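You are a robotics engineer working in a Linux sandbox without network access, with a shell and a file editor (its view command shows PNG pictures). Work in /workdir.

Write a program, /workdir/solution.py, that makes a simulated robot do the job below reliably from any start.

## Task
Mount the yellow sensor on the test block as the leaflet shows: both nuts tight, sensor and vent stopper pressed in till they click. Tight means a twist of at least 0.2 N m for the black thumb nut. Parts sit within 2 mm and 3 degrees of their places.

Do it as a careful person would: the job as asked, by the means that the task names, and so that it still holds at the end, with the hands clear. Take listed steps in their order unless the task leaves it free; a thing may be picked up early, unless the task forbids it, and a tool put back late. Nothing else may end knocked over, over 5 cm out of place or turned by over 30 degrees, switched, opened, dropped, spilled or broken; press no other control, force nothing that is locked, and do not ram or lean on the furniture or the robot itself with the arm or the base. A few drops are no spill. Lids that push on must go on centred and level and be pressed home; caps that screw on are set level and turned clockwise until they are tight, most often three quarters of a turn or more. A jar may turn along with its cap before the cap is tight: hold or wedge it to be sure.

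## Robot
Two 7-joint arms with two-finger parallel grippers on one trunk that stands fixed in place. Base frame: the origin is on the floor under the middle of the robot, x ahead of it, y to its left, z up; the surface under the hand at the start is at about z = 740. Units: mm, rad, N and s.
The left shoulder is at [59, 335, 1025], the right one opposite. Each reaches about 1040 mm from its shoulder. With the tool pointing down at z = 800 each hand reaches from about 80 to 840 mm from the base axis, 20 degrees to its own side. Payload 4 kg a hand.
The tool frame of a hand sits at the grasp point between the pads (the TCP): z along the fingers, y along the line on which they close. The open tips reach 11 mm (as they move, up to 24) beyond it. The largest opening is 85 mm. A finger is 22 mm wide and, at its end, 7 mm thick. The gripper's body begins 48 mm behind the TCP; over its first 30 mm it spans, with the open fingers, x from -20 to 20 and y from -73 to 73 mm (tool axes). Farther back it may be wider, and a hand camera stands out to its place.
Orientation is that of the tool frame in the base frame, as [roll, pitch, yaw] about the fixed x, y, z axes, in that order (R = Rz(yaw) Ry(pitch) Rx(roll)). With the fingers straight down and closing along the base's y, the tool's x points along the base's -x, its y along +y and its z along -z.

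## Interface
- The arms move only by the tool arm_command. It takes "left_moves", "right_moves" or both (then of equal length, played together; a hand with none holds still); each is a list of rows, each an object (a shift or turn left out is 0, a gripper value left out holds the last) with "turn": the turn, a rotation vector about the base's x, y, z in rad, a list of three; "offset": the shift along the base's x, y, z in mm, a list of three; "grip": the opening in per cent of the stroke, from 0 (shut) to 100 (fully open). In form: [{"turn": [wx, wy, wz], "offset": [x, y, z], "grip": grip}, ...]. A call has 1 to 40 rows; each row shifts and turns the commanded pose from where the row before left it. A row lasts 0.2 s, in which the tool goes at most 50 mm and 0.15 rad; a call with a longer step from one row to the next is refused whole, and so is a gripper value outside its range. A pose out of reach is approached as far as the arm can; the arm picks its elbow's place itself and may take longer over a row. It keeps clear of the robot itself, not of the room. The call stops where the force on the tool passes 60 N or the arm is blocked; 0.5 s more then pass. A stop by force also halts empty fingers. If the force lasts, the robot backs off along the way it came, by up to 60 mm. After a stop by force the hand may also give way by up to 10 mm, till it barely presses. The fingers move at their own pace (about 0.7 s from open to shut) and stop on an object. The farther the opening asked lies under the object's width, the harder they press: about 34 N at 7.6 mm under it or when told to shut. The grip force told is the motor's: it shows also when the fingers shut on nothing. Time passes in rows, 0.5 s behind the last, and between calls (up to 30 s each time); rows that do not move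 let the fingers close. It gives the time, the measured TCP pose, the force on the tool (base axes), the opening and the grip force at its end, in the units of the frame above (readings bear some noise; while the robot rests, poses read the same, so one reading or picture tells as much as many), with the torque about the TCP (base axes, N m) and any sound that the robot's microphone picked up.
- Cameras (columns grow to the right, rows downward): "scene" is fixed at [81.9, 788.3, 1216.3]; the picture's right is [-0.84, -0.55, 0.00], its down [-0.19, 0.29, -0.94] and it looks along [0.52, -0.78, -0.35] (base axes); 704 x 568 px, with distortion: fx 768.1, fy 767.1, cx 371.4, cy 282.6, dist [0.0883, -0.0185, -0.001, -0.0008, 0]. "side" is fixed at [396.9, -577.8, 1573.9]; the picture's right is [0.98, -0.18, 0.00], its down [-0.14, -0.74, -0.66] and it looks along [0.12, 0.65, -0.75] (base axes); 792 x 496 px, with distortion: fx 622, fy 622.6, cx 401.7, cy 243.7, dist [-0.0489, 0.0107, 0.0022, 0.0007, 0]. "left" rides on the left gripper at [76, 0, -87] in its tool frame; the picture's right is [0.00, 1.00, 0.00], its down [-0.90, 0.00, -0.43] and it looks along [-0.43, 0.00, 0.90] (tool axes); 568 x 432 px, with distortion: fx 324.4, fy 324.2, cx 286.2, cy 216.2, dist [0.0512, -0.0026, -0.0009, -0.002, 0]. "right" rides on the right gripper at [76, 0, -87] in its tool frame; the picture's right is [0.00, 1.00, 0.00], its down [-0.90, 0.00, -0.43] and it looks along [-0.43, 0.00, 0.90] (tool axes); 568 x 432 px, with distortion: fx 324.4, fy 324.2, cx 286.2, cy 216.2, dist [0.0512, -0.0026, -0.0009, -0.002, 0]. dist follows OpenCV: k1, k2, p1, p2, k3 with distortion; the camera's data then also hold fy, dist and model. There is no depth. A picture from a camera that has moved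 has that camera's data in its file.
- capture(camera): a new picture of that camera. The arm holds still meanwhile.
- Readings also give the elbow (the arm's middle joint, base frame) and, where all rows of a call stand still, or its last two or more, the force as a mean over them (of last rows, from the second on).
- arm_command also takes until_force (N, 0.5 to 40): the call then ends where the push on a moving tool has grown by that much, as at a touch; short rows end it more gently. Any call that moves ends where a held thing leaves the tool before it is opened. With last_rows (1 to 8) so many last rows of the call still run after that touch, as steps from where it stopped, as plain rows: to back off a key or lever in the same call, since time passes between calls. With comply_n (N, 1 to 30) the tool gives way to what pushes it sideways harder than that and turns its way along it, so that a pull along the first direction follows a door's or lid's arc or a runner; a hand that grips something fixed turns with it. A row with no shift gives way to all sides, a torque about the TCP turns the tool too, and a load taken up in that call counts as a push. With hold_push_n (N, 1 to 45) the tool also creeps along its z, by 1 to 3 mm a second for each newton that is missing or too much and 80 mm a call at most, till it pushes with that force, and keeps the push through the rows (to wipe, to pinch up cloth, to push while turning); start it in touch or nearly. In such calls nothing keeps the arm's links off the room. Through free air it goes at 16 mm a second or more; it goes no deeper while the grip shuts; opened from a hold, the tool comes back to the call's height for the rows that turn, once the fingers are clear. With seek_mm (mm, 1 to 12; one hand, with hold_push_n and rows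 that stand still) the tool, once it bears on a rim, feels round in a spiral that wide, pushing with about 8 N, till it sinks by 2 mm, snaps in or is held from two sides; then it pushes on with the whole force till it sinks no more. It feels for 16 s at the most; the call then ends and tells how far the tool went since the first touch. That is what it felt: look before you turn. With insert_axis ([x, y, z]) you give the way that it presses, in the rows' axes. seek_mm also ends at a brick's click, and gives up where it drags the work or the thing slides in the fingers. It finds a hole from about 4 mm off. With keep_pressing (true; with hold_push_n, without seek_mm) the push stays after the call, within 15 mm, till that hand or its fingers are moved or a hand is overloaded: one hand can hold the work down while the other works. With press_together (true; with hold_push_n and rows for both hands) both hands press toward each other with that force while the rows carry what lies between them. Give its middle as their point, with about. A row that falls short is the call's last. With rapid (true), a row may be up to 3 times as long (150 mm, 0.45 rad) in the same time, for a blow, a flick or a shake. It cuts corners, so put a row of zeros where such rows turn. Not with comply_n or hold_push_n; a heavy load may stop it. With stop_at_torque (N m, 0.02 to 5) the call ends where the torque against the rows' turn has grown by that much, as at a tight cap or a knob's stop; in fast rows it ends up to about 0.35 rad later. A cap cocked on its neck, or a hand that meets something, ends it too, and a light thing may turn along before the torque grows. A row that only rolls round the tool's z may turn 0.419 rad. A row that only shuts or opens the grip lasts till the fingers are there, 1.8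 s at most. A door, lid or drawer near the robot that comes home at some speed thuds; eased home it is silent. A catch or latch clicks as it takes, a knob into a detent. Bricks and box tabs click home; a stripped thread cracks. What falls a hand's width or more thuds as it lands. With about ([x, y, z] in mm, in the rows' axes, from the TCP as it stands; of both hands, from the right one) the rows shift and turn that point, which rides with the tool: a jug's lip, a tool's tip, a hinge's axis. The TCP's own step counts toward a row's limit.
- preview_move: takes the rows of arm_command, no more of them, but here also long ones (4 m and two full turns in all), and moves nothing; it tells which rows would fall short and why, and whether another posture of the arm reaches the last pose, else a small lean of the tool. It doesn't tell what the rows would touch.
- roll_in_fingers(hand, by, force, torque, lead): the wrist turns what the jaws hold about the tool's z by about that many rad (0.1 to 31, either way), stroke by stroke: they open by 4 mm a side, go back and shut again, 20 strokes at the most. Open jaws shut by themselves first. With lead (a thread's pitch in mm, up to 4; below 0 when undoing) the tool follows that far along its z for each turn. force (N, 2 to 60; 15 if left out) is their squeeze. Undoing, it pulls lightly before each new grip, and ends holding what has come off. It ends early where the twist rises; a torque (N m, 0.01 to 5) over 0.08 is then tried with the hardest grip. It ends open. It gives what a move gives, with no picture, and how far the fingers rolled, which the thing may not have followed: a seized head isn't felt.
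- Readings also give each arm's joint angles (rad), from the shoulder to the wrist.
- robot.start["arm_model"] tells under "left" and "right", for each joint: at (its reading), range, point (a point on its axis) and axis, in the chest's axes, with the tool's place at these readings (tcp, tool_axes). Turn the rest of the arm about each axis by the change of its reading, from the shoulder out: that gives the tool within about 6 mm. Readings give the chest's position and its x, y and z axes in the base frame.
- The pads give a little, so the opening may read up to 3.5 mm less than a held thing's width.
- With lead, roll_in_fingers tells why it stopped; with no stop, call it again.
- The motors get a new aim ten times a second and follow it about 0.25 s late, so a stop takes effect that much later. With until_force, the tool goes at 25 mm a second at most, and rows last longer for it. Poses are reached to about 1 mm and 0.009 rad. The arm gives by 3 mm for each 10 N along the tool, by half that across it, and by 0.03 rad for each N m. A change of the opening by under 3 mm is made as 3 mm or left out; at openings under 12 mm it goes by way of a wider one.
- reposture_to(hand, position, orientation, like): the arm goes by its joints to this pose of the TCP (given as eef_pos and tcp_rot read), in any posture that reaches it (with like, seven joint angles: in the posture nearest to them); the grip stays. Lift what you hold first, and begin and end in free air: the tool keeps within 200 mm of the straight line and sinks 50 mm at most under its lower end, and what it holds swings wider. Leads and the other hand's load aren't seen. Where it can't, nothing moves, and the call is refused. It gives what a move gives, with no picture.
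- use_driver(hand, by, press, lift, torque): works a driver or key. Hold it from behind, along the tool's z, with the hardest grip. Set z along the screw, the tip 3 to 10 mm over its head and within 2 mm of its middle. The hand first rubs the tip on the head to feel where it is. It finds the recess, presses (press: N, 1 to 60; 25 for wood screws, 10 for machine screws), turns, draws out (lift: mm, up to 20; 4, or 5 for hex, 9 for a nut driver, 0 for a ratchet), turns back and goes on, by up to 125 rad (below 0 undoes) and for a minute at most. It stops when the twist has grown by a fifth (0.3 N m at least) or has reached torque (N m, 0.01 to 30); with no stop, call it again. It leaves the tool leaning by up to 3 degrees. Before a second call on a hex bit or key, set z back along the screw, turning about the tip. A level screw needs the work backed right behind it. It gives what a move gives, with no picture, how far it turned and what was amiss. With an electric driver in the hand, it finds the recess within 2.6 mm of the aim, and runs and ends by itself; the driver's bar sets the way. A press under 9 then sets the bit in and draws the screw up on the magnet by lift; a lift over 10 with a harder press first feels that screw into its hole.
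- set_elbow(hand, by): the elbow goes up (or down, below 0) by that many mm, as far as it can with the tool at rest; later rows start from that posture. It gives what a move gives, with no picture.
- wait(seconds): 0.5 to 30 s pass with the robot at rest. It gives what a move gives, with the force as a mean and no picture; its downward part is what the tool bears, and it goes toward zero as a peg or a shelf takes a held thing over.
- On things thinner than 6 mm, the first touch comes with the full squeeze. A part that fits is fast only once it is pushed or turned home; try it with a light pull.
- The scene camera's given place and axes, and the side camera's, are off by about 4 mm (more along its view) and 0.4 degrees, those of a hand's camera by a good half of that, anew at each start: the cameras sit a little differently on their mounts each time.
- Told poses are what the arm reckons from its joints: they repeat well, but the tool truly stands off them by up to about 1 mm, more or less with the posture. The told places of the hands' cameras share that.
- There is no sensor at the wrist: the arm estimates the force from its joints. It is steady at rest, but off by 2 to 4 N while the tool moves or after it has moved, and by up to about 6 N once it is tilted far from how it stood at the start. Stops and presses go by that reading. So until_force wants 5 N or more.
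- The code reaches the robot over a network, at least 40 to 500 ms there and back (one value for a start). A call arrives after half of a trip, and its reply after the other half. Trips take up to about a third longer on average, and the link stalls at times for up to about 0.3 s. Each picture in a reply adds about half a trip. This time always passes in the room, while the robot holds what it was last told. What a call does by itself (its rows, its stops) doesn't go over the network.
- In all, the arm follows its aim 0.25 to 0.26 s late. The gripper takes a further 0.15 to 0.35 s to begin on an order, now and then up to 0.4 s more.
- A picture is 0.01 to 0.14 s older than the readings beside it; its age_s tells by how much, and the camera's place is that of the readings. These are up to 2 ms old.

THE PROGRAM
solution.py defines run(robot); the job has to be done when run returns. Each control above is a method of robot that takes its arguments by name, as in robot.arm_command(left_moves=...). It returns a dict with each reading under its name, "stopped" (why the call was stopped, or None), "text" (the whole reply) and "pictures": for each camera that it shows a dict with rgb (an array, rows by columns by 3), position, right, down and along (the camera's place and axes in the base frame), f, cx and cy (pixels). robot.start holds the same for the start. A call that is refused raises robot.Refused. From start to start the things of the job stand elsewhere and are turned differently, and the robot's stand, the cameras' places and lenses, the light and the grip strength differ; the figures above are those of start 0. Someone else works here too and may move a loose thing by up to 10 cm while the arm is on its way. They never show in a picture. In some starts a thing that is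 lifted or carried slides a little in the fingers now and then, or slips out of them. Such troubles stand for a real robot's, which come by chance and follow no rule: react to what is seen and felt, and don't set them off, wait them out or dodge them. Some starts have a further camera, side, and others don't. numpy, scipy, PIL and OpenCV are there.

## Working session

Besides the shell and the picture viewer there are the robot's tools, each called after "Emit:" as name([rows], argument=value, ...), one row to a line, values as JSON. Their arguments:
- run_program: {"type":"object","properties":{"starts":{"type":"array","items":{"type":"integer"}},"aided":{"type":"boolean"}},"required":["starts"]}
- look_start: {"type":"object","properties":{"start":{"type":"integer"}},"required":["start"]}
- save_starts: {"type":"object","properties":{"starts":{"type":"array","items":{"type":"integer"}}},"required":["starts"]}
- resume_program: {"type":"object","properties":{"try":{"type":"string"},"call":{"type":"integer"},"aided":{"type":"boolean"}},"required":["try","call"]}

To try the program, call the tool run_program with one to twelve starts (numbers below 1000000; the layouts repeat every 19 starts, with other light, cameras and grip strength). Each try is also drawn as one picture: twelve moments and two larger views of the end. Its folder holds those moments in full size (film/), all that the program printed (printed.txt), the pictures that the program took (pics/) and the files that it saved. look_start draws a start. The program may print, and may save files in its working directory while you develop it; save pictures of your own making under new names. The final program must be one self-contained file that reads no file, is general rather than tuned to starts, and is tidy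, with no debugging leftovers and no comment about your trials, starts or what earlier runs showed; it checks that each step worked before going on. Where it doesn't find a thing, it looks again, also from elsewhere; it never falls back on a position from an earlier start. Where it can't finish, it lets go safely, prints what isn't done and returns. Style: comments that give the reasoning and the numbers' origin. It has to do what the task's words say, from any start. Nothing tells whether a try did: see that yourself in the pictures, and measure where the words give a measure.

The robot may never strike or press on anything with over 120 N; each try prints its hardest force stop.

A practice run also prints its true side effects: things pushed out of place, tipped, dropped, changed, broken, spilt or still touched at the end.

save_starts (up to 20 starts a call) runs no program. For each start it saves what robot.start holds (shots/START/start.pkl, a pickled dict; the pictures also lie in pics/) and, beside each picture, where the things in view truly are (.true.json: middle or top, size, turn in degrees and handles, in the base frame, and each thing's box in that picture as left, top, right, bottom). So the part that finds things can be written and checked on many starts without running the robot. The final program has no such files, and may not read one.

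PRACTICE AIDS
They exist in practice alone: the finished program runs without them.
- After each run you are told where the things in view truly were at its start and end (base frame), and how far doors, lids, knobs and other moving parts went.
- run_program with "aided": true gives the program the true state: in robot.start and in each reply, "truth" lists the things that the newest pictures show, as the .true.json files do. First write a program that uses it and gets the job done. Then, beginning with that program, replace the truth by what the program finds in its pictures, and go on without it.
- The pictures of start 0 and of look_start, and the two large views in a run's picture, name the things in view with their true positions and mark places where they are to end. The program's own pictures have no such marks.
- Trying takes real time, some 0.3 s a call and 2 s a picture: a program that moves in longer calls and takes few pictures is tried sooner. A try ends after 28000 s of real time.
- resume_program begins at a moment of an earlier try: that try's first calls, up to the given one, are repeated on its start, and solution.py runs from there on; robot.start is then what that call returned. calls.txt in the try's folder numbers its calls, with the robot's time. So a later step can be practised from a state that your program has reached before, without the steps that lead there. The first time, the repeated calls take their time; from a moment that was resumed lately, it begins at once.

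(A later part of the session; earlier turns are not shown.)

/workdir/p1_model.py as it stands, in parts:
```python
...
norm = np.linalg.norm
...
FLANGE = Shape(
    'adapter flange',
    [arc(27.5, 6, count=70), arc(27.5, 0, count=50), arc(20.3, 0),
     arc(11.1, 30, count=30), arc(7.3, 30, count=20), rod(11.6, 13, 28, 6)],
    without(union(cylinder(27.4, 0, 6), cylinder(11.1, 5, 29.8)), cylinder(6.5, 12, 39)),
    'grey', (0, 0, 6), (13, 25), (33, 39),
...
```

```bash
cd /workdir && cat p4_bench.py
```

```text
# ---------------------------------------------------------------------------- holds

# Where the pads close on a thing, in its own frame: along which axis, how wide it is there, the
# point between them, how far the tips should reach beyond that point, and a cost for choosing.
# The first grip of each thing leaves it free to go into its seat. The others are for things that
# lie in a tight spot or the wrong way up.
Grip = collections.namedtuple('Grip', 'axis width middle depth cost')
X, Y, Z = np.eye(3)
GRIPS = {RING: [Grip(Y, 50.6, (0, 0, 5), 3.5, 0)],
         FLANGE: [Grip(Y, 22.8, (0, 0, 22), 9, 0), Grip(Y, 55, (0, 0, 3), 8, 0.7)],
         CLAMP: [Grip(Y, 30, (3, 0, 12), 8, 0), Grip(Z, 18.2, (2, 0, 9.1), 9, 0.3), Grip(X, 33.7, (5.9, 0, 13), 9, 0.9)],
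         NUT: [Grip(Y, 25.6, (0, 0, 11), 6, 0), Grip(Y, 25.6, (0, 0, 8), 6, 0.3)],
         SENSOR: [Grip(Y, 32, (0, 0, 31), 9, 0), Grip(Z, 79.7, (0, 0, 24), 12, 0.7)],
         STOPPER: [Grip(Y, 17.8, (0, 0, 10), 7.5, 0), Grip(Y, 17.8, (0, 0, 4), 6, 0.3), Grip(Z, 28, (0, 0, 2), 7, 0.7)]}
# pose is the thing's in the tool frame; points are those of the open hand.
Hold = collections.namedtuple('Hold', 'cost pose width opening points suits_seat')


def hand_points(opening):
    return np.vstack([finger_points(opening), HAND_POINTS])


@functools.lru_cache(maxsize=None)
def holds(shape, *ups):
    """The ways to hold a thing, cheapest first, that keep the hand off the surface under it and
    lean by 60 degrees at most. ups are its upward directions (in its own frame) where it is
    picked up and, if it is to be turned over, where it is put down."""
    ups, found = np.array(ups), []
    # The tips stay 1.5 over the surface; a thing that is turned over may fall the last 3 mm.
    floors = np.array([1.5 - shape.depth(up) - 3 * (up @ ups[0] < 0.9) for up in ups])
    spins_freely = shape.symmetric and np.abs(ups[:, 2]).min() > 0.99
    for grip in GRIPS[shape]:
        first = grip is GRIPS[shape][0]
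        opening = min(grip.width + 8, FULL_OPENING)
        points = hand_points(opening)
        for side, pitch, roll in itertools.product((1,) if spins_freely else (1, -1), np.arange(48) * np.pi / 24,
                                                   (0, 0.14, -0.14) if shape.lying and first else (0,)):
            square = np.array([np.roll(grip.axis, -1), side * grip.axis, side * np.roll(grip.axis, 1)]).T
            axes = turn(roll * Z) @ square @ turn(pitch * Y)
            slopes = ups @ axes
            if slopes[:, 2].max() > -0.48:
                continue
            for aside in (0, 3, -3, 6, -6):     # off the pads' middle
                sag = 10 * np.abs(slopes[:, 0]) - aside * slopes[:, 0] + (opening / 2 + 7) * np.abs(slopes[:, 1])
                depth = min(grip.depth, *(ups @ grip.middle - floors - sag) / -slopes[:, 2])
                tool = frame(axes, grip.middle + axes @ [aside, 0, depth - tip_length(grip.width)])
                body = apply(tool, points)
                if depth < 2 or shape.solid(body).min() < 2 or (body[points[:, 2] < -25] @ ups.T < floors + 5).any():
                    continue
                # Upright things are set in place straight. A lying one is taken with a lean toward
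                # its top, so that the hand is at least 30 degrees over the level, camera up, when it stands.
                straight = axes[2, 2] < -0.45 and axes[2, 0] > 0 if shape.lying else axes[2, 2] < -0.999
                cost = grip.cost + np.arccos(np.minimum(-slopes[:, 2], 1)).mean() + 2 * abs(roll) + abs(aside) / 15 \
                    + 0.6 * (1 - depth / grip.depth)
                found.append(Hold(cost, inv(tool), grip.width, opening, points, straight and first and roll == aside == 0))
    return sorted(found, key=lambda hold: hold.cost)


def holds_for(shape, *ups):
    return holds(shape, *[tuple(up.round(3)) for up in ups])


# ---------------------------------------------------------------------------- the bench

class Trouble(Exception):
    """A step that can't be done."""


WANTED = {STAND: 1, SENSOR: 1, RING: 1, FLANGE: 1, CLAMP: 2, STOPPER: 1, NUT: 2}     # from the leaflet
MOUNT_SLACK = [1.5, 1.5, 2.6, 0.004, 0.004, 0.004]      # a good half of 4 mm and 0.4 degrees
OPEN_HAND = hand_points(FULL_OPENING)
# A hand takes the thing with a hold at the pose pick, and lets go of it at the pose place.
# stage is the thing as it will then rest on the table, or None if it goes to its seat.
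Plan = collections.namedtuple('Plan', 'cost hand hold thing pick place stage', defaults=[None] * 4)
RELAY = 1.5         # the cost of putting a thing down on the way; a pose at the arm's limit costs 1


def cheapest(options):
    return sorted(options, key=lambda option: option[0])


def camera_at(point, distance, yaw, lean=(0, 0, 0)):
    """The tool's pose that puts the point in the middle of its picture."""
    axes = tool_pose((0, 0, 0), yaw, lean)[:3, :3]
    return frame(axes, point - axes @ apply(CAMERA_MOUNT, (0, 0, distance)))


def remounted(mount, x):
    return mount @ frame(turn(x[3:6]), x[:3])


def mount_from_pads(views):
    """How the camera sits on its hand, from where the open pads show in its pictures. Their edges
    lie close together, so the fit is begun from many guesses; the right one gets over 0.9."""
    fits = []
    for guess in sorted(itertools.product((-4, -2, 0, 2, 4), (-4, -2, 0, 2, 4), (-6, -3, 0, 3, 6)), key=norm):
        x, support = solve(lambda x: [(view, view.told @ remounted(frame(at=guess), x), Thing(OPEN_PADS, view.tool), ())
                                      for view in views], MOUNT_SLACK, (8, 6, 4, 2))
        fits.append((-support, remounted(frame(at=guess), x)))
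        if support > 0.85:
            break
    return cheapest(fits)[0][1]


class Bench:
    """What is known of the bench, and the ways of the hands over it."""

    def __init__(self, robot):
        self.robot = robot
        self.hands = [Hand(robot, side) for side in ('left', 'right')]
        self.block = None
        self.loose = []
        self.mounted = []                       # on the block, with poses in the block's frame
        self.first_views = []                   # (hand, view) from before anything was touched
        self.bare = np.zeros(MAP.shape[:2], bool)
        self.seen = np.zeros(MAP.shape[:2], bool)
        self.clutter = np.zeros(MAP.shape[:2])  # the height of whatever else stands there

    def block_of(self, hand):
        return hand.block or self.block

    def table(self, hand):
        return self.block_of(hand).bottom if self.block else TABLE

    def fixed(self, hand):
        """The block and what is mounted on it."""
        block = self.block_of(hand)
        return [block] + [Thing(thing.shape, block.pose @ thing.pose) for thing in self.mounted] if block else []

    def count(self, shape):
        return sum(thing.shape is shape for thing in self.loose + self.mounted)

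    def clutter_at(self, points):
        cells = np.clip(((points[:, :2] - MAP[0, 0]) / CELL).astype(int), 0, np.array(MAP.shape[:2]) - 1)
        return self.clutter[cells[:, 0], cells[:, 1]]

    def clearance(self, hand, pose, points, things):
        """The least gap between these points of the hand and the things, the clutter and (tips aside) the table."""
        placed = apply(pose, points)
        clutter = self.clutter_at(placed)
        gaps = (placed[:, 2] - self.table(hand) - clutter)[(clutter > 0) | (points[:, 2] < -25)]
        return min([gaps.min()] + [thing.distance(placed).min() for thing in things])

    # ------------------------------------------------------------------------ moving about

    @staticmethod
    def parking(hand):
        """Out on its own side, beyond the other hand's work."""
        return tool_pose((380, hand.sign * 480, 1020), hand.sign * np.pi / 2)

    def park(self, hand):
        if norm((hand.pose - self.parking(hand))[:3, 3]) > 5:
            self.fly(hand, self.parking(hand))

    def travel(self, hand, goal, opening=None):
        self.park(self.hands[1 - self.hands.index(hand)])
        return self.fly(hand, goal, opening)

    def fly(self, hand, goal, opening=None):
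        """Take the hand to the goal; tells whether it got there. If a joint came to its stop or the
        hand met something, it tries once more from higher up and from its usual posture."""
        if hand.move(*self.flight(hand, goal, opening, 15), step=48, grip=opening):
            return True
        say('FLY short', (hand.pose - goal)[:3, 3], REC.last['stopped'], round(hand.strain(goal), 2))  #DEV
        hand.rise(80, step=35)
        hand.reposture(hand.aim)
        return hand.move(*self.flight(hand, goal, opening, 60), step=48, grip=opening)

    def flight(self, hand, goal, opening, margin):
        """Poses up, across and down, with the hand and what it holds by the margin over all things
        near the way. A held thing is carried no higher, and at half the speed."""
        points = np.vstack([hand_points(hand.opening), finger_points(opening or hand.opening)]
                           + ([hand.held.cloud[::5]] if hand.held else []))
        things = [(thing, thing.cloud[:, 2].max()) for thing in self.fixed(hand) + self.loose]
        way = np.array([hand.aim] + hand.path(hand.aim, goal, 25 if hand.held else 35, hand.joints[6])[0])
        heights = way[:, 2, 3].copy()
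        if hand.held:
            heights[1:-1] = 0
        for k, pose in enumerate(way):
            placed = apply(pose, points)
            ground = self.table(hand) + self.clutter_at(placed)
            for thing, top in things:
                near = thing.distance(np.c_[placed[:, :2], np.full(len(placed), thing.middle[2] - 8)]) < 25
                ground[near] = np.maximum(ground[near], top)
            heights[k] = max(heights[k], pose[2, 3] + margin + (ground - placed[:, 2]).max())
        apart = norm(way[:, None, :2, 3] - way[None, :, :2, 3], axis=-1)
        way[:, 2, 3] = (heights - apart).max(1)                 # climbs at 45 degrees
        poses = list(way) + [goal]
        return [pose for pose, last in zip(poses, [hand.aim] + poses) if np.abs(pose - last).max() > 1e-3] or [goal]

    # ------------------------------------------------------------------------ looking

    def look_at(self, hand, point, yaw, distance=180):
        """A picture of the point, as nearly upright, at that yaw and at that distance as the arm's
        reach and the things around allow. From 180 mm a pixel is 0.55 mm."""
        outward = np.cross(unit((point - hand.shoulder) * (1, 1, 0)), UP)
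        options = []
        for spin, lean, back in itertools.product((0, np.pi / 2, -np.pi / 2, np.pi), np.arange(6) * 0.13, (0, 40, 80)):
            pose = camera_at(point, distance + back, yaw + spin, lean * outward)
            options.append((5 * max(hand.strain(pose) - 0.8, 0) + lean + abs(spin) / 2 + back / 100, pose))
        for _, pose in cheapest(options):
            if self.clearance(hand, pose, OPEN_HAND, self.fixed(hand) + self.loose) > 15:
                self.travel(hand, pose, FULL_OPENING)
                break
        return hand.look()

    def survey(self):
        """Find the block, calibrate the cameras, then find the parts. Three pictures a hand cover
        the bench: each takes in about 600 mm of x and 250 mm of y."""
        for hand in self.hands:
            hand.reposture(self.parking(hand))
        for hand in self.hands:
            for y in (330, 150, -30):
                self.travel(hand, tool_pose((600, hand.sign * y, 1000), hand.sign * np.pi / 2), FULL_OPENING)
                self.first_views.append((hand, hand.look()))
            hand.mount_error = mount_from_pads([view for _, view in self.first_views[-3:]])
        views = list(self.first_views)
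        blocks = []
        for hand, view in views:
            view.camera = view.told @ hand.mount_error
            blocks += [block for block in detect(view, BLOCK, TABLE, []) if view.shows(block.cloud).mean() > 0.6]
        if not blocks:
            raise Trouble('the test block was not found')
        self.block = best_of(blocks)
        for hand in self.hands[::-1]:
            self.calibrate(hand)
        for hand, view in views:
            view.camera = view.told @ hand.mount_error
            for shape in WANTED:
                self.loose += detect(view, shape, self.table(hand), self.fixed(hand) + self.loose)
            self.map_table(hand, view)
        for thing in sorted(self.loose, key=lambda thing: thing.support):
            if self.count(thing.shape) > WANTED[thing.shape]:
                self.loose.remove(thing)
        self.map_clutter()
        say('survey', [(t.shape.name[-5:], round(t.support, 2)) for t in self.loose if t.support < 0.65], [s.name for s in WANTED if self.count(s) < WANTED[s]])  #DEV

    def calibrate(self, hand):
        """Find how the camera sits on this hand, and the block's place by this arm's readings,
        from the open pads and from four views of the bare block that differ as much as may be."""
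        leans = [0.3 * np.array([np.cos(a), np.sin(a), 0]) for a in np.arange(8) * np.pi / 4]
        poses = [camera_at(self.block.middle, distance, yaw, lean * scale) for yaw in np.arange(8) * np.pi / 4
                 for lean in leans for distance, scale in ((220, 1), (260, 1.7))]
        poses = [pose for pose in poses if hand.strain(pose) < 0.7 and abs(hand.posture(pose)[2]) < 2.8
                 and angle_between((pose @ CAMERA_MOUNT)[:3, 2], -UP) < 0.75]
        chosen = poses[:1]
        while 0 < len(chosen) < 4:
            chosen.append(max(poses, key=lambda pose: min(
                norm(turn_of(pose @ inv(other))) + 2 * angle_between(pose[:3, 2], other[:3, 2]) for other in chosen)))
        views = []
        for pose in sorted(chosen, key=lambda pose: abs(hand.posture(pose)[2] - hand.joints[6])):
            self.travel(hand, pose)
            views.append(hand.look())
        if not views:
            return
        self.first_views += [(hand, view) for view in views]
        block = best_of(settle(view, [self.block], 8, ()) for view in views)

        def scene(x):
            """x: the camera on its mount, the block, and each view's own error of the arm."""
            cameras = [view.told @ remounted(hand.mount_error, x) for view in views]
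            return [(view, camera, Thing(OPEN_PADS, view.tool), ()) for view, camera in zip(views, cameras)] \
                + [(view, shifted(camera, error), nudged(block, x[6:12]), ())
                   for view, camera, error in zip(views, cameras, x[12:].reshape(-1, 3))]

        x, support = solve(scene, MOUNT_SLACK + [3, 3, 3, 0.002, 0.002, 0.02] + [0.2] * 3 * len(views), (6, 4, 3, 2, 2))
        say(hand.side, 'calibrated', round(support, 2), x[:3], x[3:6] * 1e3, 'block', nudged(block, x[6:12]).middle)  #DEV
        if support > SURE:
            hand.mount_error = remounted(hand.mount_error, x)
            hand.block = self.block = nudged(block, x[6:12])

    def map_table(self, hand, view):
        bare, shown = from_above(view, (view.colours['table'] & (view.clear > 0), view.clear), self.table(hand))
        self.bare |= bare > 0.5
        self.seen |= shown > 0.5

    def map_clutter(self):
        """Whatever covers the table and is no known thing is clutter. Its height is unknown:
        take it to rise at 55 degrees from 20 mm at its rim, as the leaflet does."""
        covered = self.seen & ~self.bare
        for thing in [self.block] + self.loose:
            covered &= thing.distance(map_at(TABLE + 8)) > 25
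        covered = cv2.morphologyEx(covered.astype(np.uint8), cv2.MORPH_OPEN, np.ones((7, 7), np.uint8))
        self.clutter = covered * (20 + 1.43 * CELL * cv2.distanceTransform(covered, cv2.DIST_L2, 3))

    def levelled(self, hand, thing):
        """The thing set down on the table or the block, if it was seen within 2.5 mm of that."""
        gap = min((thing.bottom - self.table(hand) - level for level in (0, HEIGHTS[BLOCK])), key=abs)
        return Thing(thing.shape, shifted(thing.pose, -gap * (abs(gap) < 2.5) * UP), thing.support)

    def check(self, hand, thing, yaw):
        """Look closely at a loose thing, and put right what is known of it and of those round it.
        Someone may have moved them: those that are not there are struck out and looked for."""
        view = self.look_at(hand, thing.middle, yaw)
        for other in [thing] + thing.near(self.loose, 90):
            if other is thing or view.shows(other.cloud).mean() > 0.95:
                level = self.levelled(hand, other)
                guesses = [nudged(level, np.r_[0, 0, 0, a * UP]) for a in other.shape.yaws(other.way, 48)]
                fitted = settle(view, guesses, 6, other.near(self.fixed(hand) + self.loose, 90))
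                if fitted.support < 0.55 or norm(fitted.middle - other.middle) > 2.5: say('  refit', other.shape.name, round(fitted.support, 2), fitted.middle - other.middle)  #DEV
                if fitted.support > 0.5:
                    other.pose, other.support = fitted.pose, fitted.support
                elif other is thing or fitted.support < 0.35:
                    self.loose.remove(other)
                    if other.shape is STAND:
                        self.loose += detect(view, STAND, self.table(hand), self.fixed(hand) + self.loose)[:1]
                    else:
                        self.search(other.shape, other.middle)
                        return

    def examine(self, shape, point):
        """Look at the point from two sides; if a thing of that shape lies there, enter it."""
        hand = min(self.hands, key=lambda hand: norm(hand.shoulder - point))
        views = [self.look_at(hand, point, side * hand.sign * np.pi / 2) for side in (1, -1)]
        thing = recognise(views, shape, point, self.table(hand),
                          [other for other in self.fixed(hand) if other.distance(point) < 60])
        say('  examine', shape.name, point, thing and (round(thing.support, 2), np.degrees(np.arccos(min(thing.up[2], 1))).round(), true_err(thing)), tru(shape))  #DEV
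        if not thing or thing.near(self.fixed(hand)[1:] + self.loose, 1):
            return False
        self.loose.append(self.levelled(hand, thing))
        return True

    def search(self, shape, near):
        """Find a thing that has fallen, was moved or was missed. The first pictures are taken
        again, those that show the place near first, and compared; then the bench's ends are seen."""
        round_it = near + [(x, y, 0) for x in range(-100, 101, 25) for y in range(-100, 101, 25)]
        stations = [(hand, before.tool, before) for hand, before in sorted(
            self.first_views, key=lambda pair: -pair[1].shows(round_it).mean())]
        stations += [(hand, tool_pose((x, hand.sign * 420, 1000), -hand.sign * np.pi / 2), None)
                     for hand in self.hands for x in (450, 700)]
        tried = []
        for hand, pose, before in stations:
            self.travel(hand, pose, FULL_OPENING)
            view, (block, *known) = hand.look(), self.fixed(hand) + self.loose
            points = [np.array([x, y, TABLE + 10]) for x, y, _ in spot(view, shape, self.table(hand), [block] + known)]
            points += changes(view, before, shape, block, known) if before else []
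            for point in sorted(points, key=lambda point: norm((point - near)[:2])):
                if all(norm(point - other) > 10 for other in tried) and len(tried) < 12:
                    tried.append(point)
                    if self.examine(shape, point):
                        return
        raise Trouble(f'the {shape.name} was not found')

    def find(self, shape, point):
        if not self.examine(shape, point):
            self.search(shape, point)

    # ------------------------------------------------------------------------ choosing grasps

    def best_pose(self, hand, thing, hold, things):
        """The cost of that hold on the thing (inf if it can't be had), and the hand's pose for it."""
        options = []
        for spin in np.arange(24 if thing.shape.symmetric and abs(thing.up[2]) > 0.99 else 1) * np.pi / 12:
            pose = thing.pose @ frame(turn(spin * UP)) @ inv(hold.pose)
            strain = max(hand.strain(pose), hand.strain(shifted(pose, 70 * UP)))
            if strain < 1:
                roll = hand.posture(pose)[2]
                options.append((strain ** 2 + max(abs(roll) - 2.5, 0) + 0.03 * abs(roll - hand.joints[6]), pose))
        best, things = (np.inf, None), thing.near(things, 170)
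        for cost, pose in cheapest(options):
            if cost < best[0]:
                gap = self.clearance(hand, pose, hold.points, things)
                if gap > 0:
                    best = cheapest([best, (cost + max(8 - gap, 0) ** 2 / 20, pose)])[0]
        return best

    def picks(self, thing, some_holds, others):
        """The ten best ways to pick the thing up with one of these holds."""
        found = []
        for hold, hand in itertools.product(some_holds, self.hands):
            if len(found) == 10 and hold.cost > found[-1].cost:
                break
            cost, pose = self.best_pose(hand, thing, hold, others)
            if cost < np.inf:
                cost += hold.cost + 0.2 * (norm(hand.pose[:3, 3] - thing.middle) > 150)
                found = cheapest(found + [Plan(cost, hand, hold, thing, pose)])[:10]
        return found

    def seatings(self, shape, up, seat, others):
        """The ways to bring a thing that lies with that direction up into its seat."""
        found = []
        for hold, hand in itertools.product(holds_for(shape, up), self.hands):
            if hold.suits_seat and hand.block:
                cost, pose = self.best_pose(hand, Thing(shape, shifted(hand.block.pose @ seat, 4 * UP)), hold, others)
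                if cost < np.inf:
                    found.append(Plan(cost + hold.cost, hand, hold, place=pose))
        return found

    def stages(self, thing):
        """Bare spots in easy reach of both hands at which to put the thing down, with their costs."""
        room = CELL * cv2.distanceTransform(self.bare.astype(np.uint8), cv2.DIST_L2, 3)
        spots = []
        for cell in itertools.product(range(60, 150, 15), range(150, 480, 20)):
            place = np.r_[MAP[cell], TABLE + 10]
            gap = min([room[cell]] + [other.distance(place) for other in self.loose if other is not thing])
            if gap > 45:
                spots.append((max(100 - gap, 0) / 30 + norm(place - thing.middle) / 1000, place))
        return cheapest(spots)[:25]

    def plan(self, thing, seat):
        """Which hand takes the thing, how, and where to. It goes to its seat (in the block's frame)
        if one hold serves both ends well. Else it goes to a stage from which one does, and on the
        way it is turned toward the right way up. With no seat it is only moved aside."""
        shape, plans = thing.shape, [Plan(np.inf, None, None)]
        others = self.fixed(self.hands[0]) + [other for other in self.loose if other is not thing]
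        for way in self.seatings(shape, thing.up, seat, others) if seat is not None else ():
            plans += [way._replace(cost=way.cost + pick.cost - pick.hold.cost, thing=thing, pick=pick.pick)
                      for pick in self.picks(thing, [way.hold], others) if pick.hand is way.hand]
        for way in [way for way in shape.ways if way.handlings <= thing.way.handlings]:
            if seat is None:
                onward = []
            elif way.handlings:
                onward = [Plan(RELAY * way.handlings + hold.cost, hand, hold) for hand in self.hands for later in shape.ways
                          if later.handlings < way.handlings for hold in holds_for(shape, way.axes[2], later.axes[2])[:6]]
            else:
                onward = self.seatings(shape, way.axes[2], seat, others)
            least = RELAY + min((plan.cost for plan in onward), default=0 if seat is None else np.inf)
            if least < cheapest(plans)[0].cost:
                plans += self.relays(thing, way, onward, others, least, cheapest(plans)[0].cost)
        best = cheapest(plans)[0]
        return best if best.cost < np.inf else None

    def relays(self, thing, way, onward, others, least, best):
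        """Plans that put the thing down in that way, on stages from which one of the onward plans
        can take it. They cost `least` or more; the search ends once it can't beat the best by much."""
        plans, picks = [], self.picks(thing, holds_for(thing.shape, thing.up, way.axes[2]), others)
        for extra, spot_ in self.stages(thing) if picks else ():
            if best < least + extra + picks[0].cost + 0.3:
                break
            for yaw in thing.shape.yaws(way, 12):
                stage = thing.shape.resting(spot_, yaw, self.table(picks[0].hand), way)
                later = min((plan.cost + self.best_pose(plan.hand, stage, plan.hold, others)[0] for plan in onward), default=0)
                for pick in picks:
                    if pick.cost + RELAY + extra + later < best:
                        cost, place = self.best_pose(pick.hand, stage, pick.hold, others)
                        plans.append(pick._replace(cost=pick.cost + RELAY + extra + later + cost, place=place, stage=stage))
                        best = min(best, plans[-1].cost)
        return plans
```

```bash
cd /workdir && cat p5_job.py; cat dev.py build.py
```

```text
# ---------------------------------------------------------------------------- the job

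def seat_at(xy, z, yaw=0.0):
    return frame(turn(yaw * UP), (*xy, z))


# seat    the thing's final pose in the block's frame; the heights were found by touch
# proud   how far over that it is brought; from there it falls, or is screwed or pressed home
# entry   the height over that at which it begins to meet what takes it
# slack   how far short of that it may stop
# seek    if it bears on a rim, it may be pushed in; ring and flange lie loose, so nothing may push on them
Step = collections.namedtuple('Step', 'shape seat proud entry slack seek')
STEPS = ([Step(RING, seat_at(PORT, -3.3), 0, 3, 4.2, False), Step(FLANGE, seat_at(PORT, 4), 0, 3, 1.6, False)]
         + [Step(CLAMP, seat_at(stud, 0, yaw), 18, 12, 2, False) for stud, yaw in zip(STUDS, (-np.pi / 2, np.pi / 2))]
         + [Step(NUT, seat_at(stud, 18), 7, 5, 1.5, True) for stud in STUDS]
         + [Step(SENSOR, seat_at(PORT, 34), 1, 15, 3, True), Step(STOPPER, seat_at(VENT, 0), 1, 11, 4, True)])
# Where else to try round a place that was missed: the holes have 1 mm of play, the aim is up to 2 mm off.
AROUND = [1.2 * np.array([np.cos(a), np.sin(a), 0]) for a in np.array([0, 2, 4, 1, 3, 5]) * np.pi / 3]


class Job(Bench):

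    # ------------------------------------------------------------------------ fetching

    def fetch(self, shape, seat, near):
        """Take up a thing of that shape with a hold that suits the seat; return the plan for it.
        With no seat, put it aside. If one is missing, it is looked for near that point first."""
        looked = None
        for _ in range(20):
            while self.count(shape) < WANTED[shape]:
                self.search(shape, near)
            things = sorted([thing for thing in self.loose if thing.shape is shape],
                            key=lambda thing: self.block.distance(thing.middle))
            # If there is no room for the fingers, a part that lies in the way is moved first.
            choices = [(thing, seat) for thing in things] \
                + [(other, None) for other in things[0].near(self.loose, 45) if other.shape is not STAND]
            plan = next(filter(None, itertools.starmap(self.plan, choices)), None)
            if not plan:
                raise Trouble(f'the {shape.name} lies where no hand can take it')
            if looked != (plan.hand, plan.thing):
                looked = plan.hand, plan.thing
                self.check(plan.hand, plan.thing, yaw_and_lean(plan.pick)[0])
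                continue
            say(plan.thing.shape.name, plan.hand.side, round(plan.cost, 2), plan.thing.middle, round(plan.thing.support, 2), 'err', true_err(plan.thing), 'w', plan.hold.width, 'lean', np.degrees([norm(yaw_and_lean(p)[1]) for p in (plan.pick, plan.place)]).round(), 'stage', plan.stage and (plan.stage.middle[:2], plan.stage.way.handlings))  #DEV
            looked = None
            if self.pick(plan):
                if plan.stage:
                    self.put_down(plan)
                if not plan.stage or (seat is None and plan.thing.shape is shape):
                    return plan
        raise Trouble(f'the {shape.name} could not be picked up')

    def pick(self, plan):
        """Tells whether the thing is in the hand. If not, it is looked at anew."""
        hand, hold, thing = plan.hand, plan.hold, plan.thing
        across = plan.pick[:3, 1]
        above = shifted(plan.pick, 32 * unit(UP - across * across[2]))      # the pads pass it on both sides
        there = self.travel(hand, above, hold.opening) and hand.move(plan.pick, step=4, until_force=10)
        self.loose.remove(thing)
        if there:
            hand.grip(hold.width - 4.5)         # gives 16 to 21 N
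            say('  grip', hand.opening, hand.squeeze)  #DEV
            if hand.squeeze > 8 and hand.opening < hold.width + 2.5:
                # The pads centre the thing between them; along them it is off by what the arm was.
                miss = (hand.pose - plan.pick)[:3, 3] @ plan.pick[:3, :3] * (1, 0, 1)
                hand.held = Thing(thing.shape, shifted(hold.pose, -miss))
                hand.rise(8 if thing.bottom < self.table(hand) + 20 else 36, step=4)    # it may be on a stud
                return True
            hand.grip(hold.opening)
        say('  PICK FAILED', there, hand.opening, (hand.pose - plan.pick)[:3, 3], tru(thing.shape))  #DEV
        hand.move(above, step=10)
        self.search(thing.shape, thing.middle)
        return False

    @staticmethod
    def in_hand(hand, view):
        """Correct the held thing's pose from the picture. It may have slid between the pads, or
        even tipped; each is taken to be so only if it fits the picture clearly better."""
        held, axes = Thing(hand.held.shape, view.tool @ hand.held.pose), view.tool[:3, :3]
        firm = fit([view], held, [1.5, 0.3, 0.6, 0.003, 0.003, 0.003], axes, reaches=(5, 3, 2, 2))
        guesses = [firm] + sweep([view], [held], 9 * axes.T[[0, 2]])
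        slid, tipped = (best_of(fit([view], guess, [2, 0.3, 2, 0.003, pitch, 0.003], axes) for guess in guesses)
                        for pitch in (0.003, 0.1))
        fitted = cheapest([(margin - thing.support, thing) for margin, thing in ((0, firm), (0.06, slid), (0.12, tipped))])[0][1]
        say('  in hand', *np.round([firm.support, slid.support, tipped.support], 2), (fitted.middle - held.middle) @ axes, np.degrees(turn_of(inv(held.pose) @ tipped.pose)).round(1), 'true', true_err(fitted), tru(held.shape))  #DEV
        hand.held = Thing(held.shape, inv(view.tool) @ fitted.pose, fitted.support)

    @staticmethod
    def aim_for(hand, target, planned):
        """The tool's pose that brings the held thing to the target, as near to the planned as may be."""
        if hand.held.shape.symmetric:
            (a, b), (c, d) = (inv(target) @ planned @ hand.held.pose)[:2, :2]
            target = target @ frame(turn(np.arctan2(c - b, a + d) * UP))
        return target @ inv(hand.held.pose)

    @staticmethod
    def let_go(hand):
        if hand.held:
            hand.held = None
            hand.grip(hand.opening + 10)
            hand.rise(20)

    def put_down(self, plan):
        """Put the held thing on its stage. If it was turned over, see how it has come to rest."""
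        hand, stage = plan.hand, plan.stage
        self.travel(hand, shifted(plan.place, 25 * UP))
        self.in_hand(hand, hand.look())
        goal = self.aim_for(hand, stage.pose, plan.place)
        room = apply(goal, finger_points(hand.opening))[:, 2].min() - stage.bottom
        hand.move(shifted(goal, (8 - min(room, 0)) * UP))
        hand.lower(shifted(goal, max(-1, -room) * UP))
        self.let_go(hand)
        if plan.thing.up @ stage.shape.ways[0].axes[2] > 0.99:
            self.loose.append(stage)
        else:
            self.find(stage.shape, stage.middle)

    # ------------------------------------------------------------------------ seating

    def block_in(self, hand, view, thing):
        """The block as this very picture has it: the arm's readings are off by up to 1 mm, by posture."""
        block = fit([view], hand.block, [0.7, 0.7, 0.3, 1e-4, 1e-4, 0.002], others=[thing] + self.fixed(hand)[1:])
        return block if block.support > SURE else hand.block

    def goal_from_picture(self, plan, target):
        """The tool's pose that brings the held thing to the target (in the block's frame), and the
        pose that it has now. Both come from one picture, so the errors of camera and arm cancel."""
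        hand = plan.hand
        view = hand.look()
        self.in_hand(hand, view)
        block = self.block_in(hand, view, Thing(hand.held.shape, view.tool @ hand.held.pose))
        return self.aim_for(hand, block.pose @ target, plan.place), view.tool

    def insert(self, plan, step):
        """Lower the held thing until it may be let go. If it won't go, look again from above."""
        hand, target = plan.hand, shifted(step.seat, step.proud * UP)
        for _ in range(3):
            above = shifted(self.aim_for(hand, hand.block.pose @ target, plan.place), (step.entry + 12) * UP)
            if not self.travel(hand, above):
                return False
            goal, _ = self.goal_from_picture(plan, target)
            for aside in [0 * UP] + ([] if step.seek else AROUND):
                hand.move(shifted(goal, aside + (step.entry + 3) * UP), step=10)
                short, before = hand.lower(shifted(goal, aside - 2 * UP)) - 2, np.inf
                say('  lowered', (hand.pose - goal)[:3, 3], hand.force)  #DEV
                while step.seek and step.slack < short < min(before - 1.5, step.entry + 4):
                    hand.command([{}] * 5, hold_push_n=10, seek_mm=3, insert_axis=[0, 0, -1])
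                    short, before = (hand.pose - goal)[2, 3], short
                    say('  seek', (hand.pose - goal)[:3, 3], hand.force, (REC.last['stopped'] or '')[30:70])  #DEV
                if short <= step.slack:
                    return True
                hand.rise(max(step.entry + 3 - short, 2), step=4)
        return False

    def centre(self, plan, step):
        """Shift the flange, still held, to the middle of the port. It has over 1 mm of play
        there, and the clamps' feet clear it by only half of that."""
        hand = plan.hand
        for _ in range(6):
            goal, now = self.goal_from_picture(plan, step.seat)
            miss = (goal - now)[:3, 3] * (1, 1, 0)
            say('  centre', -miss, (hand.pose - now)[:3, 3])  #DEV
            if norm(miss) < 0.4:
                return
            hand.move(shifted(goal, 1.5 * UP))
            hand.lower(shifted(goal, -UP))

    def drop(self, plan, step):
        """Let the clamp fall down its stud. At a height of 10 it has to pass a step on the stud
        and the flange's rim: a push there can flip the flange out of the port, but falling it
        finds its own way. Its foot swings back as it falls, so it is let go a little nearer to the
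        flange. The fingers feel whether it hangs, and at last they set it square."""
        hand, width = plan.hand, plan.hold.width
        seat = hand.block.pose @ step.seat
        seated = seat @ inv(plan.hold.pose)
        for bias in (0.7, 0.3, 1.2, 0, 0.7, 1.5, -0.3, 0.7):
            goal, _ = self.goal_from_picture(plan, shifted(step.seat, step.proud * UP))
            hand.move(shifted(goal, bias * seat[:3, 0]), step=4)
            hand.held = None
            hand.grip(width + 6)
            hand.move(shifted(seated, 17 * UP), step=4)         # the tips are 2.5 over a seated clamp
            hand.grip(width - 4.5)
            say('  dropped', bias, hand.squeeze, tru(CLAMP))  #DEV
            if hand.squeeze < 8:
                hand.grip(width + 8)
                if hand.move(seated, step=4, until_force=8):
                    hand.grip(width - 4.5)
                break
            hand.held = Thing(CLAMP, inv(hand.pose) @ shifted(seat, 9.5 * UP))
            hand.rise(6, step=4)
        hand.held = None
        hand.grip(width + 10)
        hand.rise(35)

    def sits(self, hand, shape, seat, height=2.0):
        """Look, from a second side if need be, whether the thing is within 2 mm and 3 degrees of the seat."""
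        yaw = yaw_and_lean(hand.pose)[0]
        for spin in (0, np.pi / 2):
            view = self.look_at(hand, apply(hand.block.pose @ seat, shape.middle), yaw + spin)
            block = self.block_in(hand, view, Thing(shape, hand.block.pose @ seat))
            others = [thing for thing in self.fixed(hand) if thing.shape is not shape or shape in (CLAMP, NUT)]
            thing = fit([view], Thing(shape, block.pose @ seat), [1.5, 1.5, height / 2, 0.02, 0.02, 0.1],
                        others=others, reaches=(5, 4, 3, 2, 2))
            miss = inv(seat) @ inv(block.pose) @ thing.pose
            twist = turn_of(miss) * (1, 1, not shape.symmetric)
            say('  sits', round(thing.support, 2), miss[:3, 3], np.degrees(twist), tru(shape))  #DEV
            if thing.support > 0.5 and norm(miss[:2, 3]) < 2 and abs(miss[2, 3]) < height and norm(twist) < np.radians(3):
                return True
        say('NOT SEATED', shape.name, tru(shape))  #DEV
        return False

    def tighten(self, hand, step):
        """Screw the held nut down: about 7 turns at a pitch of 1 mm, 2 turns a call. It is tight
        when the twist, well over the 0.2 N m asked for, comes at once in a new call."""
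        hand.held, width = None, GRIPS[NUT][0].width
        hand.grip(width + 8)
        for _ in range(8):
            # The hand follows the nut down; from 30 over the block the fingers' backs clear the flange's hub.
            height = hand.block.middle[2] + 30 + tip_length(width)
            hand.move(tool_pose((*hand.pose[:2, 3], height), yaw_and_lean(hand.pose)[0]), step=4)
            reply = hand.note(self.robot.roll_in_fingers(hand=hand.side, by=31, force=15, torque=0.35, lead=1.0))
            say('  rolled', reply['fingers rolled'], (reply['stopped'] or '')[:30], reply.get('heard'), tru(NUT))  #DEV
            tight = 'twist' in (reply['stopped'] or '') and reply['fingers rolled'] < 0.3
            if tight:
                break
        hand.rise(20)
        if tight and not self.sits(hand, NUT, step.seat):
            raise Trouble('a thumb nut is tight before it is down on its clamp')
        return tight

    def press(self, hand, step):
        """Press the thing home from straight above with the shut fingers, harder till it clicks.
        Push fits take up to 30 N."""
        self.mounted.append(Thing(step.shape, step.seat))
        top = (0, 0, step.shape.wires[:, 2].max() + tip_length(0))
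        options = []
        for other, yaw in itertools.product([other for other in self.hands if other.block], np.arange(12) * np.pi / 6):
            pose = tool_pose(apply(other.block.pose @ step.seat, top), yaw)
            options.append((other.strain(pose) ** 2 + 0.2 * (other is not hand)
                            + 0.05 * abs(other.posture(pose)[2] - other.joints[6])
                            + max(20 - self.clearance(other, pose, HAND_POINTS, self.fixed(other)), 0), other, pose))
        _, hand, pose = cheapest(options)[0]
        self.travel(hand, shifted(pose, 25 * UP), 0)
        hand.move(shifted(pose, 5 * UP), step=10)
        for force in (10, 24, 32, 40):
            if not any(other.heard_click for other in self.hands):
                hand.command([{}] * 8, hold_push_n=force)
                say('  press', force, REC.last.get('heard'), (hand.pose - pose)[:3, 3], hand.force, tru(step.shape))  #DEV
        hand.rise(30)
        self.mounted.pop()
        if not any(other.heard_click for other in self.hands) or not self.sits(hand, step.shape, step.seat):
            raise Trouble(f'the {step.shape.name} has not clicked home')
        return True

    def attempt(self, step):
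        """Fetch the thing and bring it home. Tells whether it is seen to sit; if not, it is found again."""
        target = shifted(step.seat, step.proud * UP)
        plan = self.fetch(step.shape, target, self.place_of(step))
        hand = plan.hand
        if not self.insert(plan, step):
            self.put_down(plan._replace(place=plan.pick, stage=plan.thing))
            return False
        if step.shape is NUT:
            done = self.tighten(hand, step)
        elif step.shape is CLAMP:
            self.drop(plan, step)
            done = self.sits(hand, CLAMP, step.seat)
        else:
            if step.shape is FLANGE:
                self.centre(plan, step)
            self.let_go(hand)
            done = self.sits(hand, step.shape, target, 2 + 2 * step.proud) and (not step.proud or self.press(hand, step))
        if not done:
            self.find(step.shape, self.place_of(step))
        return done

    def place_of(self, step):
        return apply(self.block.pose @ step.seat, step.shape.middle)

    def find_dropped(self):
        """Look for what has slipped out of a hand: under it, if it stood still, or else all round."""
        hand = next(hand for hand in self.hands if hand.held)
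        shape, near, hand.held = hand.held.shape, apply(hand.pose, hand.held.middle), None
        say('DROPPED', shape.name, (near - self.block.middle).round(), tru(shape))  #DEV
        hand.rise(50)
        self.search(shape, near)

    def flange_is_shifted(self):
        """Until a nut is tight, ring and flange lie loose, and whatever falls on them may shift them."""
        hand = min([hand for hand in self.hands if hand.block], key=lambda hand: norm(hand.pose[:3, 3] - self.block.middle))
        return 2 <= len(self.mounted) <= 4 and not self.sits(hand, FLANGE, STEPS[1].seat)

    def assemble(self):
        """Go through the steps of the leaflet; a step that fails is begun again. If the flange has
        been shifted, everything is taken off first."""
        undoing = False
        for _ in range(4 * len(STEPS)):
            try:
                while undoing and self.mounted:
                    step = STEPS[len(self.mounted) - 1]
                    self.mounted.pop()
                    self.find(step.shape, self.place_of(step))
                    self.fetch(step.shape, None, self.place_of(step))
                step = STEPS[len(self.mounted)]
                for hand in self.hands:
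                    hand.heard_click = False
                if self.attempt(step):
                    self.mounted.append(Thing(step.shape, step.seat))
            except Dropped:
                self.find_dropped()
            if len(self.mounted) == len(STEPS):
                return
            undoing = (undoing and bool(self.mounted)) or (step.shape is not FLANGE and self.flange_is_shifted())
        raise Trouble(f'the {step.shape.name} does not go into its place')

    def withdraw(self):
        """Set down what a hand still holds, right where it is, and take both hands clear."""
        for hand in self.hands:
            if hand.held:
                with contextlib.suppress(Dropped):
                    hand.lower(shifted(hand.aim, (TABLE - hand.aim[2, 3]) * UP), step=4)
                self.let_go(hand)
        for hand in sorted(self.hands, key=lambda hand: hand.pose[2, 3]):
            self.park(hand)


def run(robot):
    job = Job(robot)
    try:
        job.survey()
        job.assemble()
    except (Trouble, robot.Refused) as trouble:
        print(f'Stopped: {trouble}. Not mounted:', ', '.join(step.shape.name for step in STEPS[len(job.mounted):]))
    job.withdraw()


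# ---- development hook (not part of the final program)
import pickle as _pk, time as _tm, os as _os
np.set_printoptions(suppress=True, precision=2, linewidth=170)
class _Rec:
    def __init__(s, robot, replay=None, upto=0):
        s._r, s.log, s.replay, s.upto = robot, [], replay, upto
        s.Refused = robot.Refused
        s.start = _unpack(replay[0][2]) if replay else robot.start
        s.log.append(('start', {}, _pack(s.start))); s.n = 0; s.last = s.start
    def __getattr__(s, name):
        def call(**k):
            s.n += 1
            if s.replay and s.n <= s.upto:
                assert s.replay[s.n][0] == name, (s.n, name, s.replay[s.n][0])
                r = _unpack(s.replay[s.n][2])
            else:
                r = getattr(s._r, name)(**k)
            s.log.append((name, k, _pack(r))); s.last = r
            return r
        return call
def _pack(r):
    r = dict(r)
    r['pictures'] = {c: dict(p, rgb=cv2.imencode('.png', p['rgb'])[1]) for c, p in r.get('pictures', {}).items()}
    return r
def _unpack(r):
    r = dict(r)
    r['pictures'] = {c: dict(p, rgb=cv2.imdecode(p['rgb'], 1)) for c, p in r.get('pictures', {}).items()}
    return r
def say(*a):
    if REC.n >= REC.upto:
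        print(f'[{REC.n}]', *a, file=open('trace.txt', 'a'))
        if str(a[0]).strip()[:4].isupper(): print(f'[{REC.n}]', *a)
def tru(shape):
    return ' '.join('(%.0f,%.0f,%.0f y%.0f t%.0f)' % (*t['centre'], t['yaw'], t['tilt']) for t in REC.last.get('truth', []) if shape.name in t['name'])
def true_err(thing):
    c = apply(thing.pose, {RING: (0, 0, 5), FLANGE: (0, 0, 15), CLAMP: (5.75, 0, 9), NUT: (0, 0, 8), SENSOR: (0, 0, 24), STOPPER: (0, 0, 2)}[thing.shape])
    e = [c - t['centre'] for t in REC.last.get('truth', []) if thing.shape.name in t['name']]
    return min(e, key=norm).round(1) if e else None
_run = run
def run(robot):
    global REC
    cv2.setNumThreads(1)
    REC = _Rec(robot, _pk.load(open(REPLAY, 'rb')) if REPLAY else None, UPTO)
    t0 = _tm.process_time()
    try:
        _run(REC)
    finally:
        _pk.dump(REC.log, open('log.pkl', 'wb'))
        print('cpu', round(_tm.process_time() - t0), 'calls', REC.n)
# usage: build.py [final] | [job=FILE] [replay=RUN:CALL]
import sys
a=dict(x.split('=') if '=' in x else (x,1) for x in sys.argv[1:])
parts=['p1_model.py','p2_vision.py','p3_hand.py']+a.get('job','p4_bench.py,p5_job.py').split(',')
s=''.join(open(p).read() for p in parts)
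if 'final' in a:
    s=''.join(l for l in s.splitlines(True) if not l.rstrip().endswith('#DEV'))
else:
    r,n=(a['replay'].split(':') if 'replay' in a else (None,0))
    s+=f"\nREPLAY={repr('/workdir/runs/'+r+'/log.pkl') if r else None}; UPTO={n}\n"+open('dev.py').read()
open(a.get('out','solution.py'),'w').write(s)
```

```bash
cd /workdir && python3 - <<'E'
import re
s=open('p5_job.py').read()
s=s.replace("""            if thing.support > 0.5 and norm(miss[:2, 3]) < 2 and abs(miss[2, 3]) < height and norm(twist) < np.radians(3):
                return True
""","""            there = thing.support > (0.4 if shape is FLANGE else 0.5)       # its edges are faint, grey on grey
            if there and norm(miss[:2, 3]) < 2 and abs(miss[2, 3]) < height and norm(twist) < np.radians(3):
                return True
""")
open('p5_job.py','w').write(s)
E
python3 build.py && cat sm.py && cat x_drop.py && cat x_retight.py && ls runs | tail -5
```

```text
import sys,re,glob
for d in sorted(glob.glob(f'runs/{sys.argv[1]}_start*'),key=lambda d:int(d.split('start')[1])):
    o=[]
    for l in open(d+'/trace.txt'):
        l=re.sub(r'\s+',' ',l).replace('[ ','[').replace(' ]',']'); w=l.split(' ')
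        v=lambda k=0:[float(x) for x in re.findall(r'\[([^\]]*)\]',l)[1+k].split()]
        if ' err ' in l: o.append(' | '+re.search(r'\] (\w+ \w+)',l).group(1).split()[1][:3]+('>' if 'stage (' in l else ''))
        elif w[1]=='centre': o.append('c%.1f'%(v()[0]**2+v()[1]**2)**.5)
        elif w[1]=='dropped': o.append('H' if float(w[3])>8 else 'fell')
        elif w[1]=='lowered': o.append('L%.0f'%v()[2])
        elif w[1]=='seek': o.append('S%.0f'%v()[2])
        elif w[1]=='sits': o.append('s(%.1f %.1f %.1f°)'%(float(w[2]),(v()[0]**2+v()[1]**2)**.5,sum(x*x for x in v(1))**.5))
        elif w[1]=='in':
            a,b,c=map(float,w[3:6]); k=max((a,''),(b-.06,'SLID'),(c-.12,'TIP'))[1]
            if k or a<.5: o.append(f'{k}{a}')
        elif w[1]=='press': o.append('p'+w[2])
        elif w[1]=='rolled': o.append('r%.0f'%float(w[2]))
        elif w[1][:4].isupper() or w[1] in('refit','examine'): o.append(w[1])
    print(d.split('start')[1],' '.join(o))


# experiment: open the fingers somewhere along each carry, then take the pictures a search would take
BLOB = Shape('blob', [arc(25, 0)], cylinder(22, -12, 16))
def run(robot):
    job = Job(robot); job.last_seen = np.array([600, 0, TABLE])
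    stored = []; look0 = Hand.look; cmd0 = Hand.command; S = {'drop': False}
    def look(s):
        v = look0(s); stored.append((s, s.aim.copy(), v, REC.n)); return v
    Hand.look = look
    job.survey()
    Hand.look = look0
    rng = np.random.default_rng(int(abs(robot.start['pictures']['left']['f']) * 1000))
    def command(s, rows, aim=None, **o):
        if S['drop'] and s.held and len(rows) > 3:
            S['drop'] = False
            k = int(rng.integers(int(len(rows) * 0.35), len(rows)))
            rows = rows[:k + 3]; rows[max(k - 1, 0)]['grip'] = percent(s.opening + 14)
            s.note(robot.arm_command(**{s.side + '_moves': rows}))
            raise Dropped
        return cmd0(s, rows, aim, **o)
    Hand.command = command
    out = []; keep = rng.random() < 0.6
    steps = [(RING, seat_at(PORT, -3.3), 3, 3.5), (FLANGE, seat_at(PORT, 4), 3, 1.5), (CLAMP, seat_at(STUDS[0], 0, -np.pi / 2), 30, 2), (CLAMP, seat_at(STUDS[1], 0, np.pi / 2), 30, 2),
             (NUT, seat_at(STUDS[0], 25), 5, 1), (NUT, seat_at(STUDS[1], 25), 5, 1), (STOPPER, seat_at(VENT, 0), 12, 5), (SENSOR, seat_at(PORT, 34), 16, 4)]
    try:
      for shape, seat, entry, slack in steps:
        try:
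            if shape in (RING, FLANGE) and keep:
                job.mount(shape, seat, entry, slack); continue
            plan = job.fetch(shape, seat); hand = plan.hand
            job.park(job.hands[1 - job.hands.index(hand)])
            tr = [t for t in REC.last['truth'] if shape.name in t['name']]
            name = min(tr, key=lambda t: norm(np.array(t['centre']) - hand.pose[:3, 3]))
            S['drop'] = True
            job.travel(hand, shifted(job.aim_for(hand, hand.block.pose @ seat, plan.place), (entry + 12) * UP))
            hand.grip(hand.opening + 14); raise Dropped
        except Dropped:
            hand = next(h for h in job.hands if h.held); S['drop'] = False
        except Trouble as t:
            print(t); continue
        lost = apply(hand.pose, hand.held.middle); hand.held = None
        hand.move(shifted(hand.pose, 50 * UP))
        ring = np.array([[lost[0] + x, lost[1] + y, TABLE + 15] for x in range(-100, 101, 25) for y in range(-100, 101, 25)])
        wide = []
        for h, pose, v, n in sorted(stored, key=lambda r: -r[2].shows(ring).mean())[:2]:
            job.travel(h, pose, FULL_OPENING); h.look(); wide.append((n, REC.n, h.side))
        tr = [t for t in REC.last['truth'] if shape.name in t['name']]
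        known = [t.middle for t in job.loose if t.shape is shape] + [t.middle for t in job.fixed(hand) if t.shape is BLOB and t.pose[3, 3] == 1 and False] + [o['truth']['centre'] for o in out if o['name'] == shape.name]
        tr = [t for t in tr if all(norm((np.array(t['centre']) - k)[:2]) > 12 for k in known)]
        if not tr:
            print(shape.name, 'lost from', lost); continue
        t = tr[0]; c = np.array(t['centre']); close = []
        if c[2] > 730:
            h = job.hands[int(c[1] < 0)]; anchor = c + np.r_[rng.normal(0, 3, 2), 0]
            for side in (1, -1):
                job.travel(h, job.viewpoint(h, anchor, side * h.sign * np.pi / 2), FULL_OPENING); h.look(); close.append((REC.n, h.side))
            t = min([t for t in REC.last['truth'] if shape.name in t['name']], key=lambda t: norm(t['centre'] - c))
        out.append(dict(name=shape.name, lost=lost, wide=wide, close=close, truth=t, all=REC.last['truth'], mounts={h.side: h.mount_error for h in job.hands}, blocks={h.side: h.block.pose for h in job.hands if h.block},
                        mounted=[(m.shape.name, m.pose) for m in job.mounted], loose=[(m.shape.name, m.pose) for m in job.loose], clutter=job.clutter))
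        print(shape.name[-5:], (lost - job.block.middle).round(), '->', (t['centre'] - job.block.middle).round(), t['tilt'])
        job.mounted.append(Thing(BLOB, inv(job.block.pose) @ frame(at=t['centre'])))
    finally:
        _pk.dump(out, open('drops.pkl', 'wb'))

_tight = Job.tighten
FIRST = []
def tighten(self, hand, step):
    FIRST.append((hand, hand.aim))
    ok = _tight(self, hand, step)
    if len(FIRST) == 2:
        hand, pose = FIRST[0]
        self.travel(hand, shifted(pose, 25 * UP), 34)
        hand.move(tool_pose((*pose[:2, 3], hand.block.middle[2] + 30 + tip_length(25.6)), yaw_and_lean(pose)[0]), step=4)
        r = hand.note(self.robot.roll_in_fingers(hand=hand.side, by=6, force=15, torque=0.3, lead=1.0))
        print('FIRST NUT AGAIN', r['fingers rolled'], r['stopped'], r[hand.side + '_wrist_torque']); hand.rise(30)
    return ok
Job.tighten = tighten
028_start16
029_start17
029_start18
029_start2
029_start3
```

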